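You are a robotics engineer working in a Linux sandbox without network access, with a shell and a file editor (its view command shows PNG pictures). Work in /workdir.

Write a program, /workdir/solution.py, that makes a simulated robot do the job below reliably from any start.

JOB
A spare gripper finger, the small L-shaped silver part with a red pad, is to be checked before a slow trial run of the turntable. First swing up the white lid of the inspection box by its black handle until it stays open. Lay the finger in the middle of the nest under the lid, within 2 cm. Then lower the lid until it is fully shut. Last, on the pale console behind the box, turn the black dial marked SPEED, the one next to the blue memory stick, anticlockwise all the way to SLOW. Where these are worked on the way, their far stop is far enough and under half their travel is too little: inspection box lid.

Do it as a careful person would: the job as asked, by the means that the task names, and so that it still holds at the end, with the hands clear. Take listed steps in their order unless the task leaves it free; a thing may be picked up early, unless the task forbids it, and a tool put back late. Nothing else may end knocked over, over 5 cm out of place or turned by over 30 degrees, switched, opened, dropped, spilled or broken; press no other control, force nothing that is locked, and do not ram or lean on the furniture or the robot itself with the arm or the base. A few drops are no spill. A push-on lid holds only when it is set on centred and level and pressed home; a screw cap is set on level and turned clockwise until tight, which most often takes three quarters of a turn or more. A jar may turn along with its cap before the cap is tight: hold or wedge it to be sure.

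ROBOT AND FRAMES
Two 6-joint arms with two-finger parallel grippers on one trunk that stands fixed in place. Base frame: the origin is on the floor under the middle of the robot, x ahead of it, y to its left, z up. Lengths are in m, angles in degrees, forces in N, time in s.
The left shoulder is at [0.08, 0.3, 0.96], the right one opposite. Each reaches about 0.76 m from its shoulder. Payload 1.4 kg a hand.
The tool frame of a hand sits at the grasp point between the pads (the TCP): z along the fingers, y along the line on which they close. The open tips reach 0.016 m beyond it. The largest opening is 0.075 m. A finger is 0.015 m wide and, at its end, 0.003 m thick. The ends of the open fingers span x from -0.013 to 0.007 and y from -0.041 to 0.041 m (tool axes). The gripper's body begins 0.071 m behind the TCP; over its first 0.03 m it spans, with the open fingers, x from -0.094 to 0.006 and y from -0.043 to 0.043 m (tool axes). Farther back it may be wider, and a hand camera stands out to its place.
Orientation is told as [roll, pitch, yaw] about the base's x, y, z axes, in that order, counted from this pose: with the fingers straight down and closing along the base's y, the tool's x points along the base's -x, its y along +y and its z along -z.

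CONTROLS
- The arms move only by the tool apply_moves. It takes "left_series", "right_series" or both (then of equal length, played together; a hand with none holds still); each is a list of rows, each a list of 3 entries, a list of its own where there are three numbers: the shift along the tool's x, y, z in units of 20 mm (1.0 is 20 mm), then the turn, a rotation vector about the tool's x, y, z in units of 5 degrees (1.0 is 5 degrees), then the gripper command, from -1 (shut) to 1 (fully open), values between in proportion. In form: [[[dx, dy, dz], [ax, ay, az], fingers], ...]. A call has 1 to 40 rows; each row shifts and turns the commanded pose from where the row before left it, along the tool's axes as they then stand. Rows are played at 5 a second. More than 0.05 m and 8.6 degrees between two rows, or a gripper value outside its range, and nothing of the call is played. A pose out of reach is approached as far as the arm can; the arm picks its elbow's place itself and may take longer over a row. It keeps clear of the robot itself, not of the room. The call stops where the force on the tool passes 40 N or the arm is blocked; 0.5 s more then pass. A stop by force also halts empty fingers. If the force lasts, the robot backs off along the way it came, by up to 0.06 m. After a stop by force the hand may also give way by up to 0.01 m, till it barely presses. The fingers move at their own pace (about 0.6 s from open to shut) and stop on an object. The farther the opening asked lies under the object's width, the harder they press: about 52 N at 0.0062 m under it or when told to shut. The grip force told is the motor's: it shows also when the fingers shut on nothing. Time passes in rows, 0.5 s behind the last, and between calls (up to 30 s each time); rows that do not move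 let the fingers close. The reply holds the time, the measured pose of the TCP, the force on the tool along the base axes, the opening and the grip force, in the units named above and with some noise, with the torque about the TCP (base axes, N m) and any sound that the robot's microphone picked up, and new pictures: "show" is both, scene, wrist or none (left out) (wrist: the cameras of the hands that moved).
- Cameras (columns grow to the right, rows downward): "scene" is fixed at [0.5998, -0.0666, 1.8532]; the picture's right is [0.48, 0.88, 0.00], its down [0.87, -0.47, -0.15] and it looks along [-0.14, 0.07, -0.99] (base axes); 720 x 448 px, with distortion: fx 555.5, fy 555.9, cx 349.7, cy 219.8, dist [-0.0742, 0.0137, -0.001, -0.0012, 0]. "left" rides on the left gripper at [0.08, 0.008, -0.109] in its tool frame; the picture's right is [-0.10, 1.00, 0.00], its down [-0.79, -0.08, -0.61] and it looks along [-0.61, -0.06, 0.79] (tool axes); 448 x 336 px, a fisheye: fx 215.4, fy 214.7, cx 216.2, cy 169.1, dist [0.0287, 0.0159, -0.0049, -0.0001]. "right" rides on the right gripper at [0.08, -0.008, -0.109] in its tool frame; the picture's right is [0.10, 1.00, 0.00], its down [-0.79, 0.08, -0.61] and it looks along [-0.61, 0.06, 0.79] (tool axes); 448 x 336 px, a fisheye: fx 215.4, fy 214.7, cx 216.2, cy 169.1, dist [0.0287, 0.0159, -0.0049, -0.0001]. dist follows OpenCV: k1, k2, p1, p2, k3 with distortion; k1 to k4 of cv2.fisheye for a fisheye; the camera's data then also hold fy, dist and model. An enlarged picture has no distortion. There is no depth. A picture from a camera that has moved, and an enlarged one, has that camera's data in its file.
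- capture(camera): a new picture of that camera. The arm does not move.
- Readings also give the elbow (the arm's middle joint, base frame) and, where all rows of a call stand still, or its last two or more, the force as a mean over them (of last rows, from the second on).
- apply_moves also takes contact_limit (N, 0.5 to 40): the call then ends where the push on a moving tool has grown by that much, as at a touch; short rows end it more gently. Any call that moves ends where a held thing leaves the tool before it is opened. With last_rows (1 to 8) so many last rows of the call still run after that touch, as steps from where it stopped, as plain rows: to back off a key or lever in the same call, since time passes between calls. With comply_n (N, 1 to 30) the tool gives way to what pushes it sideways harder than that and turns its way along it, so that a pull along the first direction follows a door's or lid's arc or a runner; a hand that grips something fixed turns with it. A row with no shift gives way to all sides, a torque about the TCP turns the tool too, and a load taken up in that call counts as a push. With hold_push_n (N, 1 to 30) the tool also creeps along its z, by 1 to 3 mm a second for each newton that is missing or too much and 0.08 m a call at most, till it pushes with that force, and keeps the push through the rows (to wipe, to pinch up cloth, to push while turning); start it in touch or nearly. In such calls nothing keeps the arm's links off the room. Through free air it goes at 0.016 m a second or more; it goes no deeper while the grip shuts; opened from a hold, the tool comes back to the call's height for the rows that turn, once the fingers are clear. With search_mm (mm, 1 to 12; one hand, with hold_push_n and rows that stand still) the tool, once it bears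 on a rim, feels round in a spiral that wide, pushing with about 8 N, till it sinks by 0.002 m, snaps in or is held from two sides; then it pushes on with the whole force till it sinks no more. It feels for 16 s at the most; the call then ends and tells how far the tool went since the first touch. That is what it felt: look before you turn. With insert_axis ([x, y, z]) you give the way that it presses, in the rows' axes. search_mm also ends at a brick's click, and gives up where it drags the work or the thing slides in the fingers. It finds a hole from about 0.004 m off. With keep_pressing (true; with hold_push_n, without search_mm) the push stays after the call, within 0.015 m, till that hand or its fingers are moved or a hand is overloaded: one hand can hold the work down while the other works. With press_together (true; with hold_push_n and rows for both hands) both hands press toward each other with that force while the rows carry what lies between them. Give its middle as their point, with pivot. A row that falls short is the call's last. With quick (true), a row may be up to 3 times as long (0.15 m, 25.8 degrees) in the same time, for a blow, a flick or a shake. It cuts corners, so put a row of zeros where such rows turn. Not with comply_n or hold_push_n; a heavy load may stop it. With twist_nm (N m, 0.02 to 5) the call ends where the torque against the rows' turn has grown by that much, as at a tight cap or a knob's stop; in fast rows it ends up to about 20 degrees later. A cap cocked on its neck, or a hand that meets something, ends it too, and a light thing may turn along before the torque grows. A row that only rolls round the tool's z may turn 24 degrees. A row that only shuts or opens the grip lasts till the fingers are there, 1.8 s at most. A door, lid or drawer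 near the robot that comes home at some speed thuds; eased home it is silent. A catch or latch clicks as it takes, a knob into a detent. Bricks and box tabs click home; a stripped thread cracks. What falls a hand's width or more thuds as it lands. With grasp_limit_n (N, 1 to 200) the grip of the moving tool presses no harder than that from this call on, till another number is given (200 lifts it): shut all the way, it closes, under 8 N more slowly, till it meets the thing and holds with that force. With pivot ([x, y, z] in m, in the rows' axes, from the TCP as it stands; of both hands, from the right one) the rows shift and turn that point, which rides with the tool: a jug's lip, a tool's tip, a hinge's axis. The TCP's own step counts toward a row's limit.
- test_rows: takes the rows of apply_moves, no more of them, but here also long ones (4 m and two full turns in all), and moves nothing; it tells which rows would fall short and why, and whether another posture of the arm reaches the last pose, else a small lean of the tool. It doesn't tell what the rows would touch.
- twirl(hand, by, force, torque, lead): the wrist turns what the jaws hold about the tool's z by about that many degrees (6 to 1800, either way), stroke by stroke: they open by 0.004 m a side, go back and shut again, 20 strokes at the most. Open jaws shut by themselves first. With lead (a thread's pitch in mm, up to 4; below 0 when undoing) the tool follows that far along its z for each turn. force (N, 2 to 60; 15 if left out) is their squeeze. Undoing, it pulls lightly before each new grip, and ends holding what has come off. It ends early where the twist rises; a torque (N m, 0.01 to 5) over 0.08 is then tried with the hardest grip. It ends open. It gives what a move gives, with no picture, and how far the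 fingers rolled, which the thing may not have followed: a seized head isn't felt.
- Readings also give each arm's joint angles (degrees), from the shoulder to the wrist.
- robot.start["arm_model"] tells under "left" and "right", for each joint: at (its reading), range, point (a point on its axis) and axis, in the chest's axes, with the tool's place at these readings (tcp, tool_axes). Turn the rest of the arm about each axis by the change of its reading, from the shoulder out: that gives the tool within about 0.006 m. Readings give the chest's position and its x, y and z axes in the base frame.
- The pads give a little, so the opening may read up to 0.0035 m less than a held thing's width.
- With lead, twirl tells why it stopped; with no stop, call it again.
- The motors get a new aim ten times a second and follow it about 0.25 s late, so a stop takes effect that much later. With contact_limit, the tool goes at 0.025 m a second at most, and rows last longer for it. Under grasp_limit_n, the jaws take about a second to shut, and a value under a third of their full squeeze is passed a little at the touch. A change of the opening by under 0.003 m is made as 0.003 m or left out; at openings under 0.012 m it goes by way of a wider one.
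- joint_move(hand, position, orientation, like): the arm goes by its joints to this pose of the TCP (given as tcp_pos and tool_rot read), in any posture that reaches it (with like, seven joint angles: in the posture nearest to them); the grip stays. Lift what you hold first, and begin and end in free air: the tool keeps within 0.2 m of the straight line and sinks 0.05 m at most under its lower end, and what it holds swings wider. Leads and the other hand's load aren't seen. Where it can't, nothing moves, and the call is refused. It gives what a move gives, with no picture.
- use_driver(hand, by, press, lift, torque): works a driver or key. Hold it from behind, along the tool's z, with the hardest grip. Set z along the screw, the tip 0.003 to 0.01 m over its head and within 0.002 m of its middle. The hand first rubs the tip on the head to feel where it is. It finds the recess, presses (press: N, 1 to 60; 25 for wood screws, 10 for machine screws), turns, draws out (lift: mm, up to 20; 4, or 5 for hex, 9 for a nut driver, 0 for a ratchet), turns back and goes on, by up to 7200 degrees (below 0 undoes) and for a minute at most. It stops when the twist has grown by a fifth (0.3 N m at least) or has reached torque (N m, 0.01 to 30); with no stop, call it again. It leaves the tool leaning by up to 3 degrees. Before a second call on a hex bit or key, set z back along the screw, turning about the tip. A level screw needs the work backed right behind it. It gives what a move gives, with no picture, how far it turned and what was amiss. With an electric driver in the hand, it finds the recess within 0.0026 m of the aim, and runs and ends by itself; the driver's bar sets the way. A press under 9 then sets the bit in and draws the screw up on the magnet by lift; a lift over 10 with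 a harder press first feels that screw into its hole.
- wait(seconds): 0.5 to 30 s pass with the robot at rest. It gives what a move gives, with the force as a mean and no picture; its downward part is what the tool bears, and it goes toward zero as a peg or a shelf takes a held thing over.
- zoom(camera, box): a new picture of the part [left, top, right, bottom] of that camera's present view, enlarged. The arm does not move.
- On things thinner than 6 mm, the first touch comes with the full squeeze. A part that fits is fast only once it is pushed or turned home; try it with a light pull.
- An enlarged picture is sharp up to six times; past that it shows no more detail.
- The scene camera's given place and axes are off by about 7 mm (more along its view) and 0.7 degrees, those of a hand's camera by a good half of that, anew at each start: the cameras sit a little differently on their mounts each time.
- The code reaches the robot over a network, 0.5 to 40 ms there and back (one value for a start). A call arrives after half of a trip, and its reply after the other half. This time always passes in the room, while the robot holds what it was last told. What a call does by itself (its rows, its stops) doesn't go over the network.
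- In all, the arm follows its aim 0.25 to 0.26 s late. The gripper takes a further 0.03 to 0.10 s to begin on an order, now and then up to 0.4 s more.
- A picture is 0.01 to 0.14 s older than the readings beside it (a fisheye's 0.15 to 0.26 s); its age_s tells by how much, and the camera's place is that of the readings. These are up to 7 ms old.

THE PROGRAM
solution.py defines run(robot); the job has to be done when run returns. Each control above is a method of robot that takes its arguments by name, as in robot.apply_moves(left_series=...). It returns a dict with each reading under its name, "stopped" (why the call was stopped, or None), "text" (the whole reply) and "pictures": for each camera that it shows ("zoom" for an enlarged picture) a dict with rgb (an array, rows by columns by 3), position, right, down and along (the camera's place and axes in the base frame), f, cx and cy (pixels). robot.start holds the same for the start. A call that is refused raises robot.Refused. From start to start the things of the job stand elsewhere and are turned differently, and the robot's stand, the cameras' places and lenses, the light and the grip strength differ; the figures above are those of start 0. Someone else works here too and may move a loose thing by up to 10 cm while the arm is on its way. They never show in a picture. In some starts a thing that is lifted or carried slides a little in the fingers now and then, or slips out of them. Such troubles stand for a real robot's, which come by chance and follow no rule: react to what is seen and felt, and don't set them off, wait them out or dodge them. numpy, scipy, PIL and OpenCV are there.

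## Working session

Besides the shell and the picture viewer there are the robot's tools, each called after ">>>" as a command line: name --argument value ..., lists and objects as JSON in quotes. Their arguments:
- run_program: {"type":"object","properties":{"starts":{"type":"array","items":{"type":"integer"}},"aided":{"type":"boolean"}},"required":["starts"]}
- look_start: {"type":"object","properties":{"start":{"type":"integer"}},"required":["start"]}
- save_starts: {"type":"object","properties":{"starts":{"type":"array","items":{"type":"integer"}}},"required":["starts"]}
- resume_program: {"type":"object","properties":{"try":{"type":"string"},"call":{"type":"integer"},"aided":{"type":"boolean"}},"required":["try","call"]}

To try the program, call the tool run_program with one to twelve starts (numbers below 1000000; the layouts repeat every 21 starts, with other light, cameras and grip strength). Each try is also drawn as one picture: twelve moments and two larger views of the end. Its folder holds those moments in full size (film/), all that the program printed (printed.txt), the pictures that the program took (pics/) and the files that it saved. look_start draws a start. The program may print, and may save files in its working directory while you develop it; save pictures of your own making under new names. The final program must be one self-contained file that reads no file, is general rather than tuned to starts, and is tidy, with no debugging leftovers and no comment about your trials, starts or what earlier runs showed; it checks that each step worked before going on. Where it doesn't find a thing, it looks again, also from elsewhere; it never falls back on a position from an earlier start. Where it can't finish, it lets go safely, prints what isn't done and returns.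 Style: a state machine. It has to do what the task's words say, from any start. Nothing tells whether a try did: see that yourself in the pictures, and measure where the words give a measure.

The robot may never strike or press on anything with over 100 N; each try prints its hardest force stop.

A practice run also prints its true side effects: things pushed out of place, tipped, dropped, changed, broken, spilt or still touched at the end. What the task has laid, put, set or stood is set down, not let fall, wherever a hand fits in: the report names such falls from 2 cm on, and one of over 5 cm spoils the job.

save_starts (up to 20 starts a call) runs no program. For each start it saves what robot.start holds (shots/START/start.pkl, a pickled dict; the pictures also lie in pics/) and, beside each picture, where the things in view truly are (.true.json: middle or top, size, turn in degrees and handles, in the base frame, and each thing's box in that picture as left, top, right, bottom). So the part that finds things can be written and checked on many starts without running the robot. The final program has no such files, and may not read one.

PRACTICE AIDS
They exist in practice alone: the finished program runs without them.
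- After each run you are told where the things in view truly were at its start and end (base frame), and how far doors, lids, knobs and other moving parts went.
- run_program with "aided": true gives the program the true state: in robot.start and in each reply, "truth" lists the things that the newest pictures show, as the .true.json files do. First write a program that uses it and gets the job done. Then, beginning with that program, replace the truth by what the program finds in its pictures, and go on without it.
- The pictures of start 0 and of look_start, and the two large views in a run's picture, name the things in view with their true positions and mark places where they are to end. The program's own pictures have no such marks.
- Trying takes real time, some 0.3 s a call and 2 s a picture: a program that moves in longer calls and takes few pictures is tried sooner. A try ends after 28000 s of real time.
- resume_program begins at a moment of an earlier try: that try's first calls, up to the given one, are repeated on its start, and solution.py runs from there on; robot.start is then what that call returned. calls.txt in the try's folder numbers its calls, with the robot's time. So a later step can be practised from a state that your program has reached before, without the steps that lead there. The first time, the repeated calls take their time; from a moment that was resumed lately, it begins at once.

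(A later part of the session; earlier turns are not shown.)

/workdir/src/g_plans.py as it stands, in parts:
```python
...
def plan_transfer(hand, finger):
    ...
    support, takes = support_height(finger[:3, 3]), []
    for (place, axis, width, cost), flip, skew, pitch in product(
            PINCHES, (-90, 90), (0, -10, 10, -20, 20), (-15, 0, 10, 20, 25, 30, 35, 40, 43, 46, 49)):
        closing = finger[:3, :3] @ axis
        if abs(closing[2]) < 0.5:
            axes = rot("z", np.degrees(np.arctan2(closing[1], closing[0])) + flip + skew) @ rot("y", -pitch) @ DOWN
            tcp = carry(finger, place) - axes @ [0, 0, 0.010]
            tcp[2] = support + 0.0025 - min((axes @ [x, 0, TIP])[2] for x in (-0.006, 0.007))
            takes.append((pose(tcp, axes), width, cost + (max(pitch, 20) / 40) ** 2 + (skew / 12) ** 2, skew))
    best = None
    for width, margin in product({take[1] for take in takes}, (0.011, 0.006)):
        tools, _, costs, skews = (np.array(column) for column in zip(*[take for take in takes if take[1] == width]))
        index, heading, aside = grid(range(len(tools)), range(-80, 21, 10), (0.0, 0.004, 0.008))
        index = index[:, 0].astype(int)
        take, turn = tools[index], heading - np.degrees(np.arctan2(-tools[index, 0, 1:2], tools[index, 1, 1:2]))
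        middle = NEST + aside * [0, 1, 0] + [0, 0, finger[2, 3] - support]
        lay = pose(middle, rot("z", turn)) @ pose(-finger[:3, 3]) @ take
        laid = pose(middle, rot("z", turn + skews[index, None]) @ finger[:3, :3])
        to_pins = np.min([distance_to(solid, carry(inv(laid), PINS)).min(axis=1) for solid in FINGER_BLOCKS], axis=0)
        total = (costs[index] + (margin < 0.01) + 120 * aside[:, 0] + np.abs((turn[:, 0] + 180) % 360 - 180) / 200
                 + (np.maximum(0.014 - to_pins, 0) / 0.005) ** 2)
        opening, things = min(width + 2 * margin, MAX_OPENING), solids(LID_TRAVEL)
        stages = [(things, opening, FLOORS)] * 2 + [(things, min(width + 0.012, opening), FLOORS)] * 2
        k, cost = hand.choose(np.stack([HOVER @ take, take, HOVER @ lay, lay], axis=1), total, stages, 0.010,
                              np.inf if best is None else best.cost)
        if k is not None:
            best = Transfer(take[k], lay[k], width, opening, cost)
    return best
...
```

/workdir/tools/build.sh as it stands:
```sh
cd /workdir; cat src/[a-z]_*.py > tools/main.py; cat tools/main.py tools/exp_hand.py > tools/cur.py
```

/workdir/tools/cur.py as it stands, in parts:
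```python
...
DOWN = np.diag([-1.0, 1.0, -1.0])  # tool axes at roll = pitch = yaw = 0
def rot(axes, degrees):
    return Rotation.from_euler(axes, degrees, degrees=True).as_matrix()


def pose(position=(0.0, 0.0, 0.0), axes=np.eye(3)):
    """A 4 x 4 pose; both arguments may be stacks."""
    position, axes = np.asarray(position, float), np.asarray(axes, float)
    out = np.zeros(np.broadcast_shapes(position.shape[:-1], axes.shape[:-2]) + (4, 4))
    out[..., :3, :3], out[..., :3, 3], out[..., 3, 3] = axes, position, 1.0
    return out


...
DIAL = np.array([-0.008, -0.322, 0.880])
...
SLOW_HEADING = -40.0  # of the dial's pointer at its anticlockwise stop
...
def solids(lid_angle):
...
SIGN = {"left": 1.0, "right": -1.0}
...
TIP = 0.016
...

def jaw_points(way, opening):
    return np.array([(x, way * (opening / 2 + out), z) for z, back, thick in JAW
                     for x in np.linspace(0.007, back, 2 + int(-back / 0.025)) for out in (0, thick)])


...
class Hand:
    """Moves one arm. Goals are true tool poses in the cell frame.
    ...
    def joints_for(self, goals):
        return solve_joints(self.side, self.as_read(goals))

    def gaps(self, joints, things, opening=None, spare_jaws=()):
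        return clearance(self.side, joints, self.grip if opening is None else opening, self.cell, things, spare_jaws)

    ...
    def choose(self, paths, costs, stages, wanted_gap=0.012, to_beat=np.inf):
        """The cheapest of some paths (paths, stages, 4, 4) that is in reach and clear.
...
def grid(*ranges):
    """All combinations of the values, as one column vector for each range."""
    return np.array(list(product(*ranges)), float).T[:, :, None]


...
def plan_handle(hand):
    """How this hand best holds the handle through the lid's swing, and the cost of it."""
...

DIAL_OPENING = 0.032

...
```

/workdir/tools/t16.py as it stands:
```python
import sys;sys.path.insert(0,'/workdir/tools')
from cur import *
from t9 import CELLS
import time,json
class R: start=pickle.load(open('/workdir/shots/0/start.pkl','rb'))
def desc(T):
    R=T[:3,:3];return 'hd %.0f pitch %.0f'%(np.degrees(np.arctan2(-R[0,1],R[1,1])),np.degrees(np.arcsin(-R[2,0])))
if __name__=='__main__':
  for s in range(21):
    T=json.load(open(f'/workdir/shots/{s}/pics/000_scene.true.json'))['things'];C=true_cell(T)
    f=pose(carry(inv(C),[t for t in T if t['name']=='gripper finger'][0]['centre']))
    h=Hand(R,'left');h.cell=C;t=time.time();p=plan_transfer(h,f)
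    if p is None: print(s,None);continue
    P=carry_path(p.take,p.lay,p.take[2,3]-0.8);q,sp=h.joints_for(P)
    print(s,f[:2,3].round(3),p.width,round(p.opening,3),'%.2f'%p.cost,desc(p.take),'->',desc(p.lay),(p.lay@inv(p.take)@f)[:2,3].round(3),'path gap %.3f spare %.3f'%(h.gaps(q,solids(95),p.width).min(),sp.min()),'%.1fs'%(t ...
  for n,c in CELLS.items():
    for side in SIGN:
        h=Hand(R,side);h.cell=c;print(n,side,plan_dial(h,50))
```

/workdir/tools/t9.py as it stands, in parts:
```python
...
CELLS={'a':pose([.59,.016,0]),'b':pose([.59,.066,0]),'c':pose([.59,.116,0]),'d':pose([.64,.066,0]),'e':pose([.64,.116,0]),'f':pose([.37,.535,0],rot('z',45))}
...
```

View /workdir/view/a.png

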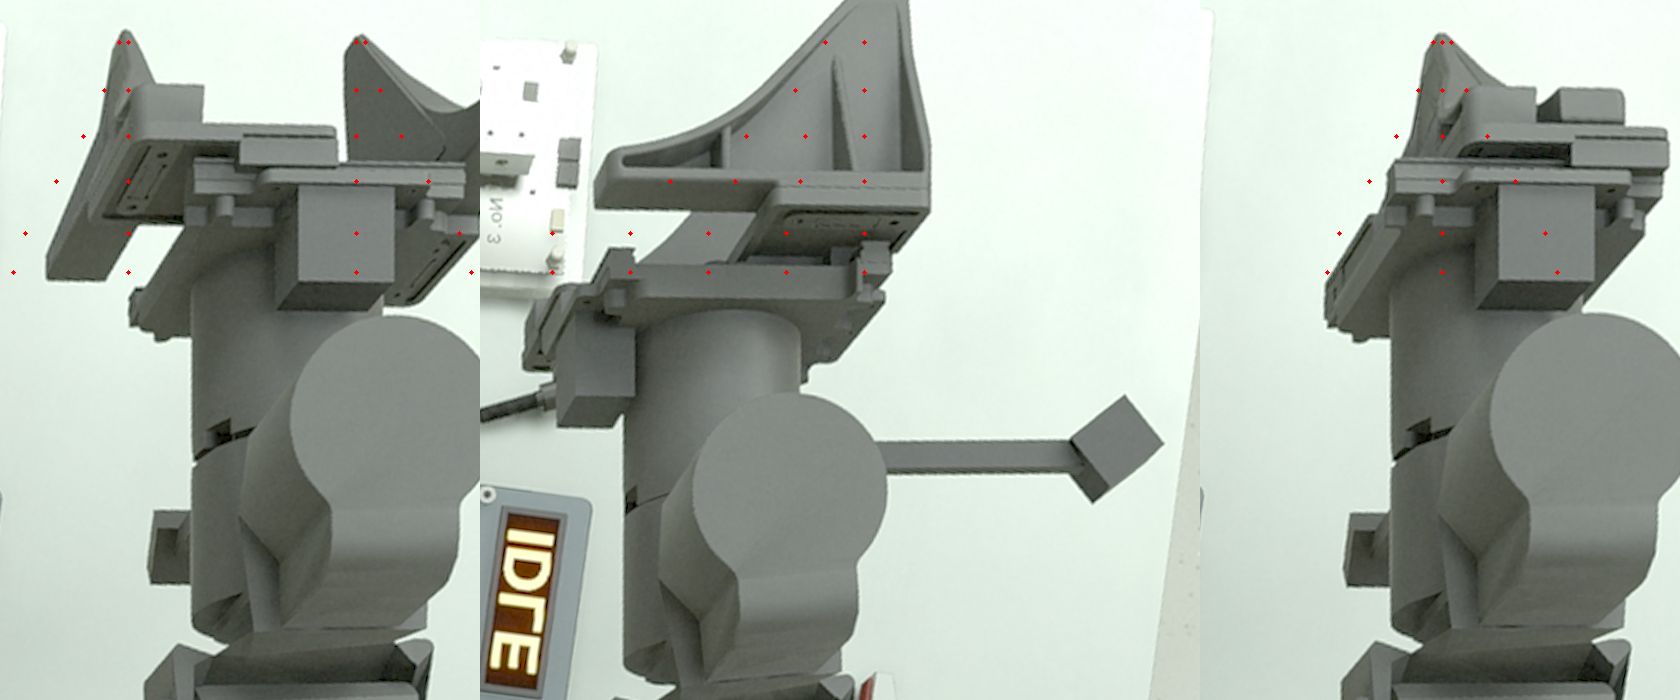

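```bash
cd /workdir && timeout 60 python - <<'EOF'
p='/workdir/src/c_arm.py';s=open(p).read()
a=s.index('JAW = [');b=s.index('def jaw_points')
s=s[:a]+'''JAW = [(TIP, -0.006, 0.004), (0.0, -0.018, 0.008), (-0.015, -0.032, 0.013),
       (-0.030, -0.057, 0.019), (-0.047, -0.096, 0.027), (-0.060, -0.096, 0.027)]


'''+s[b:]
open(p,'w').write(s)
p='/workdir/src/g_plans.py';s=open(p).read()
a=s.index('DIAL_OPENING')
s=s[:a]+'''DIAL_OPENING = 0.028


def dial_frame(setting):
    """The dial's pose at a setting in degrees clockwise from SLOW; x is along its pointer."""
    return pose(DIAL, rot("z", SLOW_HEADING - setting))


def dial_pose(setting, pitch, lean_mid, lean_slow, back=0.0):
    """The tool on the dial's bar at a setting, or drawn back from it. It is pitched along the bar,
    and leans about it from one angle at the middle setting to another at SLOW."""
    lean = rot("x", lean_slow + (lean_mid - lean_slow) * setting / 50)
    axes = rot("z", SLOW_HEADING - setting) @ lean @ rot("y", -pitch) @ DOWN
    return pose(DIAL - axes @ [0, 0, 0.010] + [0, 0, 0.002 + back], axes)


def plan_dial(hand, setting):
    """How this hand best turns the dial to SLOW, and the cost of it. Where its wrist is short of
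    room it comes down askew, so that the closing jaws turn the dial the first part of the way."""
    skew, *hold = grid(range(0, 26, 5), range(0, 56, 5), range(-30, 41, 5), range(-10, 11, 5))
    start = np.maximum(setting - skew, 0)
    steps = [(start, 0.03), (start, 0), (start / 2, 0), (0 * start - 8, 0), (0 * start, 0.03)]
    paths = np.stack([dial_pose(angle, *hold, back) for angle, back in steps], axis=1)
    costs = (skew / 16) ** 2 + (hold[0] / 50) ** 2 + (hold[1] / 20) ** 2 + (hold[2] / 10) ** 2
    things = {name: solid for name, solid in solids(0.0).items() if name != "dial"}
    stages = [(things, opening, ("console",)) for opening in (DIAL_OPENING, DIAL_OPENING, 0.009, 0.009, DIAL_OPENING)]
    index, cost = hand.choose(paths, costs[:, 0], stages)
    return (None if index is None else np.r_[start[index], [values[index, 0] for values in hold]]), cost


'''
open(p,'w').write(s)
EOF
sh tools/build.sh; cat > tools/t17.py <<'EOF'
import sys;sys.path.insert(0,'/workdir/tools')
from cur import *
from t9 import CELLS
from t16 import R
np.set_printoptions(suppress=True,linewidth=220,precision=3)
things = {name: solid for name, solid in solids(0.0).items() if name != "dial"}
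for n,c in CELLS.items():
  for side in SIGN:
    h=Hand(R,side);h.cell=c
    print(n,side,'handle',plan_handle(h))
    p,cost=plan_dial(h,50)
    if p is None: continue
    print(n,side,p,round(cost,2))
    for a,b in ((p[0],0.03),(p[0],0),(-8,0),(0,0.03)):
        q,sp=h.joints_for(dial_pose(a,*p[1:],b))
        G={k:h.gaps(q,{k:v},0.028,('console',))[0] for k,v in things.items()}
        ks=sorted(G,key=G.get)[:3]
        print('    ',a,b,'spare %.3f'%sp[0],q[0].round(0),[(k,round(G[k]*1000)) for k in ks])
EOF
timeout 250 python tools/t17.py; timeout 100 python tools/t16.py | head -21
```

```text
a left handle (None, inf)
a right handle (array([ -0.008,  70.   ,  30.   , -50.   ]), np.float64(2.6111329834432184))
a right [45. 25. 10.  0.] 0.81
     45.0 0.03 spare 0.015 [  3.  53.  41.  76. 115.  88.] [('right post', 24), ('stick', 25), ('other dials', 49)]
     45.0 0 spare 0.026 [  3.  52.  50.  68. 115.  88.] [('stick', 13), ('right post', 24), ('other dials', 45)]
     -8 0 spare 0.036 [  2.  48.  57.  55. 105.  31.] [('right post', 15), ('stick', 18), ('other dials', 43)]
     0 0.03 spare 0.022 [  2.  50.  48.  64. 106.  39.] [('right post', 15), ('stick', 26), ('other dials', 50)]
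b left handle (array([ -0.022,  75.   ,  30.   , -40.   ]), np.float64(5.924976224058971))
b right handle (array([ -0.008,  75.   ,  20.   , -50.   ]), np.float64(3.016004765093849))
b right [50. 30. 15.  0.] 1.08
     50.0 0.03 spare 0.021 [ 11.  51.  47.  74. 122. 103.] [('right post', 11), ('stick', 23), ('other dials', 48)]
     50.0 0 spare 0.032 [ 11.  50.  55.  67. 122. 103.] [('stick', 10), ('right post', 11), ('other dials', 45)]
     -8 0 spare 0.045 [  9.  46.  62.  50. 111.  36.] [('right post', 14), ('stick', 15), ('other dials', 44)]
     0 0.03 spare 0.032 [  9.  47.  54.  59. 112.  45.] [('right post', 14), ('stick', 24), ('other dials', 50)]
c left handle (array([ -0.008,  75.   ,  30.   , -50.   ]), np.float64(2.762854121015874))
c right handle (array([ -0.008,  65.   , -20.   , -50.   ]), np.float64(3.5221618528790892))
c right [45. 35. 20.  0.] 2.15
     45.0 0.03 spare 0.021 [ 18.  52.  47.  73. 128. 106.] [('right post', 9), ('stick', 21), ('other dials', 48)]
     45.0 0 spare 0.032 [ 18.  51.  54.  66. 128. 106.] [('stick', 8), ('right post', 9), ('other dials', 45)]
     -8 0 spare 0.046 [ 16.  46.  63.  48. 117.  41.] [('stick', 12), ('right post', 14), ('other dials', 46)]
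     0 0.03 spare 0.033 [ 16.  47.  55.  57. 118.  51.] [('right post', 13), ('stick', 22), ('other dials', 51)]
d left handle (None, inf)
d right handle (array([ -0.008,  65.   , -20.   , -50.   ]), np.float64(3.5239164887887338))
d right [40. 40. 25.  0.] 4.38
     40.0 0.03 spare 0.012 [ 13.  58.  38.  66. 131.  93.] [('right post', 8), ('stick', 20), ('other dials', 49)]
     40.0 0 spare 0.021 [ 13.  57.  47.  59. 131.  93.] [('stick', 6), ('right post', 8), ('buttons', 35)]
     -8 0 spare 0.030 [ 11.  53.  53.  44. 118.  34.] [('stick', 8), ('right post', 35), ('other dials', 47)]
     0 0.03 spare 0.017 [ 11.  54.  44.  54. 120.  43.] [('stick', 20), ('right post', 34), ('other dials', 51)]
e left handle (array([ -0.022,  75.   ,  30.   , -40.   ]), np.float64(4.156296073016112))
e right handle (array([ -0.022,  70.   , -30.   , -50.   ]), np.float64(4.059319576648946))
e right [35. 35. 25.  5.] 6.6
     35.0 0.03 spare 0.004 [ 16.  62.  29.  71. 125.  91.] [('right post', 10), ('stick', 17), ('other dials', 50)]
     35.0 0 spare 0.014 [ 16.  59.  41.  62. 125.  91.] [('stick', 5), ('right post', 10), ('buttons', 45)]
     -8 0 spare 0.016 [ 14.  58.  42.  53. 113.  40.] [('right post', 10), ('stick', 12), ('other dials', 47)]
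     0 0.03 spare 0.005 [ 14.  60.  30.  63. 115.  49.] [('right post', 10), ('stick', 20), ('other dials', 51)]
f left handle (array([ -0.008,  30.   ,  30.   , -30.   ]), np.float64(1.9705669767463592))
f left [50. 25.  5.  0.] 0.31
     50.0 0.03 spare 0.024 [ -2.  49.  49.  61.  75. -45.] [('stick', 29), ('right post', 29), ('other dials', 48)]
     50.0 0 spare 0.035 [ -2.  49.  56.  54.  75. -45.] [('stick', 16), ('right post', 29), ('other dials', 42)]
     -8 0 spare 0.039 [ 0. 48. 59. 49. 95. 13.] [('stick', 18), ('right post', 37), ('other dials', 43)]
     0 0.03 spare 0.028 [ 0. 48. 52. 56. 92.  5.] [('stick', 26), ('right post', 39), ('other dials', 50)]
f right handle (None, inf)
0 [0.108 0.251] 0.03 0.052 2.09 hd -0 pitch 49 -> hd -80 pitch 49 [ 0.    -0.003] path gap 0.011 spare 0.026 0.7s
1 [0.021 0.179] 0.03 0.052 2.09 hd -0 pitch 49 -> hd -80 pitch 49 [-0.    -0.003] path gap 0.011 spare 0.026 0.5s
2 [0.081 0.216] 0.03 0.052 3.09 hd 10 pitch 46 -> hd -60 pitch 46 [ 0.    -0.003] path gap 0.011 spare 0.034 0.7s
3 [0.001 0.162] 0.03 0.052 2.22 hd -0 pitch 40 -> hd -70 pitch 40 [-0.     0.001] path gap 0.011 spare 0.039 0.7s
4 [0.002 0.251] 0.03 0.052 1.92 hd -0 pitch 46 -> hd -80 pitch 46 [ 0.    -0.003] path gap 0.011 spare 0.027 0.5s
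5 [0.126 0.197] 0.03 0.052 1.92 hd -0 pitch 46 -> hd -80 pitch 46 [ 0.    -0.003] path gap 0.011 spare 0.027 0.4s
6 [0.074 0.219] 0.03 0.052 2.09 hd -0 pitch 49 -> hd -80 pitch 49 [ 0.    -0.003] path gap 0.011 spare 0.026 0.5s
7 [0.   0.19] 0.03 0.052 3.09 hd -0 pitch 49 -> hd -60 pitch 49 [-0.    -0.003] path gap 0.011 spare 0.040 0.7s
8 [0.155 0.228] 0.03 0.052 1.98 hd -0 pitch 49 -> hd -80 pitch 49 [ 0.    -0.003] path gap 0.011 spare 0.029 0.5s
9 [0.137 0.197] 0.03 0.052 1.92 hd -0 pitch 46 -> hd -80 pitch 46 [ 0.    -0.003] path gap 0.011 spare 0.027 0.4s
10 [0.058 0.181] 0.03 0.052 1.92 hd -0 pitch 46 -> hd -80 pitch 46 [ 0.    -0.003] path gap 0.011 spare 0.027 0.4s
11 [0.048 0.197] 0.03 0.052 1.92 hd -0 pitch 46 -> hd -80 pitch 46 [ 0.    -0.003] path gap 0.011 spare 0.027 0.5s
12 [0.063 0.219] 0.03 0.052 2.09 hd -0 pitch 49 -> hd -80 pitch 49 [ 0.    -0.003] path gap 0.011 spare 0.026 0.4s
13 [0.036 0.237] 0.03 0.052 1.92 hd -0 pitch 46 -> hd -80 pitch 46 [ 0.    -0.003] path gap 0.011 spare 0.027 0.5s
14 [0.145 0.176] 0.03 0.052 1.84 hd -0 pitch 46 -> hd -80 pitch 46 [ 0.    -0.003] path gap 0.011 spare 0.025 0.4s
15 [0.018 0.188] 0.03 0.052 2.09 hd -0 pitch 49 -> hd -80 pitch 49 [-0.    -0.003] path gap 0.011 spare 0.026 0.4s
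16 [0.002 0.155] 0.03 0.052 3.89 hd -10 pitch 43 -> hd -60 pitch 43 [ 0.    -0.003] path gap 0.011 spare 0.031 0.9s
17 [0.122 0.145] 0.03 0.052 2.24 hd 10 pitch 20 -> hd -80 pitch 20 [ 0.    -0.003] path gap 0.010 spare 0.065 1.4s
18 [0.147 0.174] 0.03 0.052 1.98 hd -0 pitch 49 -> hd -80 pitch 49 [ 0.    -0.003] path gap 0.011 spare 0.032 0.6s
19 [0.046 0.211] 0.03 0.052 3.09 hd 10 pitch 46 -> hd -60 pitch 46 [ 0.    -0.003] path gap 0.011 spare 0.034 0.7s
20 [0.154 0.177] 0.03 0.052 2.37 hd -0 pitch 49 -> hd -80 pitch 49 [-0.    -0.003] path gap 0.011 spare 0.018 0.5s
```

```bash
cd /workdir && timeout 60 python - <<'EOF'
p='/workdir/src/g_plans.py';s=open(p).read()
a=s.index('def dial_pose')
s=s[:a]+'''def dial_pose(setting, pitch_mid, pitch_slow, lean_mid, lean_slow, back=0.0):
    """The tool on the dial's bar at a setting, or drawn back from it. It is pitched along the bar
    and leans about it, by angles that change between the middle setting and SLOW."""
    share = setting / 50
    leaning = rot("z", SLOW_HEADING - setting) @ rot("x", lean_slow + (lean_mid - lean_slow) * share)
    axes = leaning @ rot("y", -pitch_slow - (pitch_mid - pitch_slow) * share) @ DOWN
    return pose(DIAL - axes @ [0, 0, 0.009] + leaning @ [0, 0, 0.002 + back], axes)


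def plan_dial(hand, setting):
    """How this hand best turns the dial to SLOW, and the cost of it. Where its wrist is short of
    room it comes down askew, so that the closing jaws turn the dial the first part of the way."""
    skew, *hold = grid(range(0, 21, 5), range(10, 56, 5), range(20, 51, 5), range(-10, 41, 5), (-5, 0, 5))
    start = np.maximum(setting - skew, 0)
    steps = [(start, DIAL_HOVER), (start, 0), (start / 2, 0), (0 * start - 8, 0), (0 * start, DIAL_HOVER)]
    paths = np.stack([dial_pose(angle, *hold, back) for angle, back in steps], axis=1)
    costs = sum((value / scale) ** 2 for value, scale in zip(
        (skew, hold[0], hold[0] - hold[1], hold[2], hold[3]), (14, 50, 25, 20, 10)))
    things = {name: solid for name, solid in solids(0.0).items() if name != "dial"}
    stages = [(things, opening, ("console",)) for opening in (DIAL_OPENING, DIAL_OPENING, 0.009, 0.009, DIAL_OPENING)]
    index, cost = hand.choose(paths, costs[:, 0], stages)
    return (None if index is None else np.r_[start[index], [values[index, 0] for values in hold]]), cost


'''
s=s.replace("DIAL_OPENING = 0.028\n","DIAL_OPENING = 0.028\nDIAL_HOVER = 0.028\n")
s=s.replace("cost + (max(pitch, 20) / 40) ** 2 + (skew / 12) ** 2","cost + (max(pitch, 25) / 40) ** 4 + (skew / 12) ** 2")
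s=s.replace("120 * aside[:, 0]","90 * aside[:, 0]")
open(p,'w').write(s)
EOF
sh tools/build.sh; sed -i 's/0\.03)/0.028)/g; /handle/d' tools/t17.py
time timeout 250 python tools/t17.py; timeout 100 python tools/t16.py | head -21
```

```text
a right [50. 20. 25. 10.  0.] 0.46
     50.0 0.028 spare 0.021 [  1.  50.  46.  74. 110.  92.] [('right post', 13), ('stick', 20), ('other dials', 52)]
     50.0 0 spare 0.027 [  1.  51.  51.  68. 110.  92.] [('stick', 12), ('right post', 13), ('other dials', 45)]
     -8 0 spare 0.038 [  2.  48.  58.  53. 105.  31.] [('right post', 16), ('stick', 18), ('other dials', 43)]
     0 0.028 spare 0.023 [  2.  50.  48.  63. 106.  39.] [('right post', 15), ('stick', 25), ('other dials', 49)]
b right [45. 25. 30. 15.  0.] 1.14
     45.0 0.028 spare 0.034 [  9.  46.  55.  67. 116.  94.] [('right post', 10), ('stick', 16), ('other dials', 54)]
     45.0 0 spare 0.038 [  9.  48.  58.  62. 116.  94.] [('stick', 10), ('right post', 15), ('other dials', 46)]
     -8 0 spare 0.048 [  9.  45.  63.  48. 111.  36.] [('stick', 14), ('right post', 15), ('other dials', 44)]
     0 0.028 spare 0.032 [  9.  47.  55.  58. 112.  45.] [('right post', 13), ('stick', 23), ('other dials', 49)]
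c right [45. 30. 35. 15.  0.] 1.79
     45.0 0.028 spare 0.016 [ 17.  54.  42.  78. 123. 103.] [('right post', 9), ('stick', 17), ('other dials', 54)]
     45.0 0 spare 0.020 [ 17.  55.  45.  73. 123. 103.] [('stick', 9), ('right post', 15), ('other dials', 46)]
     -8 0 spare 0.051 [ 16.  45.  65.  45. 117.  41.] [('stick', 11), ('right post', 14), ('other dials', 46)]
     0 0.028 spare 0.034 [ 16.  47.  55.  56. 118.  51.] [('right post', 13), ('stick', 21), ('other dials', 49)]
d right [35. 40. 35. 20.  5.] 4.25
     35.0 0.028 spare 0.014 [ 12.  56.  40.  65. 128.  86.] [('right post', 7), ('stick', 11), ('other dials', 55)]
     35.0 0 spare 0.016 [ 12.  59.  42.  61. 128.  86.] [('stick', 6), ('right post', 15), ('buttons', 38)]
     -8 0 spare 0.026 [  8.  53.  51.  47. 109.  36.] [('stick', 13), ('right post', 13), ('other dials', 46)]
     0 0.028 spare 0.020 [  8.  53.  45.  54. 112.  44.] [('right post', 15), ('stick', 19), ('other dials', 51)]
e right [35. 30. 35. 25.  5.] 6.73
     35.0 0.028 spare 0.016 [ 15.  55.  42.  64. 121.  90.] [('right post', 3), ('stick', 8), ('other dials', 57)]
     35.0 0 spare 0.016 [ 15.  58.  42.  60. 121.  90.] [('stick', 5), ('right post', 12), ('other dials', 46)]
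     -8 0 spare 0.018 [ 14.  57.  44.  51. 114.  40.] [('right post', 10), ('stick', 11), ('other dials', 47)]
     0 0.028 spare 0.008 [ 13.  59.  34.  61. 115.  49.] [('right post', 8), ('stick', 19), ('other dials', 51)]
f left [50. 25. 25.  5.  0.] 0.31
     50.0 0.028 spare 0.027 [ -2.  48.  51.  60.  75. -45.] [('stick', 25), ('right post', 27), ('other dials', 50)]
     50.0 0 spare 0.036 [ -2.  49.  57.  54.  75. -45.] [('stick', 16), ('right post', 29), ('other dials', 41)]
     -8 0 spare 0.039 [ 0. 48. 58. 49. 95. 13.] [('stick', 19), ('right post', 38), ('other dials', 42)]
     0 0.028 spare 0.029 [ 0. 48. 52. 55. 92.  5.] [('stick', 25), ('right post', 39), ('other dials', 49)]
0 [0.108 0.251] 0.03 0.052 2.19 hd -0 pitch 40 -> hd -70 pitch 40 [0.    0.001] path gap 0.011 spare 0.027 0.4s
1 [0.021 0.179] 0.03 0.052 2.19 hd -0 pitch 40 -> hd -70 pitch 40 [0.    0.001] path gap 0.011 spare 0.027 0.6s
2 [0.081 0.216] 0.03 0.052 3.42 hd -0 pitch 43 -> hd -60 pitch 43 [-0.    -0.003] path gap 0.011 spare 0.028 0.6s
3 [0.001 0.162] 0.03 0.052 2.09 hd -0 pitch 35 -> hd -70 pitch 35 [0.    0.001] path gap 0.012 spare 0.025 0.6s
4 [0.002 0.251] 0.03 0.052 2.09 hd -0 pitch 35 -> hd -70 pitch 35 [0.    0.001] path gap 0.012 spare 0.025 0.6s
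5 [0.126 0.197] 0.03 0.052 2.35 hd -0 pitch 46 -> hd -80 pitch 46 [ 0.    -0.003] path gap 0.011 spare 0.027 0.4s
6 [0.074 0.219] 0.03 0.052 2.19 hd -0 pitch 40 -> hd -70 pitch 40 [0.    0.001] path gap 0.011 spare 0.027 0.6s
7 [0.   0.19] 0.03 0.052 3.55 hd -0 pitch 46 -> hd -60 pitch 46 [-0.    -0.003] path gap 0.011 spare 0.030 0.6s
8 [0.155 0.228] 0.03 0.052 2.73 hd -0 pitch 49 -> hd -80 pitch 49 [ 0.    -0.003] path gap 0.011 spare 0.029 0.5s
9 [0.137 0.197] 0.03 0.052 2.35 hd -0 pitch 46 -> hd -80 pitch 46 [ 0.    -0.003] path gap 0.011 spare 0.027 0.5s
10 [0.058 0.181] 0.03 0.052 2.09 hd -0 pitch 35 -> hd -70 pitch 35 [0.    0.001] path gap 0.011 spare 0.025 0.6s
11 [0.048 0.197] 0.03 0.052 2.09 hd -0 pitch 35 -> hd -70 pitch 35 [0.    0.001] path gap 0.011 spare 0.025 0.6s
12 [0.063 0.219] 0.03 0.052 2.19 hd -0 pitch 40 -> hd -70 pitch 40 [0.    0.001] path gap 0.011 spare 0.027 0.6s
13 [0.036 0.237] 0.03 0.052 2.09 hd -0 pitch 35 -> hd -70 pitch 35 [0.    0.001] path gap 0.011 spare 0.025 0.6s
14 [0.145 0.176] 0.03 0.052 2.26 hd -0 pitch 46 -> hd -80 pitch 46 [ 0.    -0.003] path gap 0.011 spare 0.025 0.5s
15 [0.018 0.188] 0.03 0.052 2.19 hd -0 pitch 40 -> hd -70 pitch 40 [0.    0.001] path gap 0.011 spare 0.027 0.7s
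16 [0.002 0.155] 0.03 0.052 4.07 hd -10 pitch 43 -> hd -60 pitch 43 [ 0.    -0.003] path gap 0.011 spare 0.031 0.6s
17 [0.122 0.145] 0.03 0.052 2.14 hd 10 pitch 20 -> hd -80 pitch 20 [ 0.    -0.003] path gap 0.010 spare 0.065 0.9s
18 [0.147 0.174] 0.03 0.052 2.46 hd -0 pitch 46 -> hd -80 pitch 46 [ 0.    -0.003] path gap 0.011 spare 0.020 0.5s
19 [0.046 0.211] 0.03 0.052 3.42 hd -0 pitch 43 -> hd -60 pitch 43 [-0.    -0.003] path gap 0.011 spare 0.028 0.7s
20 [0.154 0.177] 0.03 0.052 3.12 hd -0 pitch 49 -> hd -80 pitch 49 [-0.    -0.003] path gap 0.011 spare 0.018 0.6s
real	0m6.952s
user	0m6.521s
sys	0m0.635s
```

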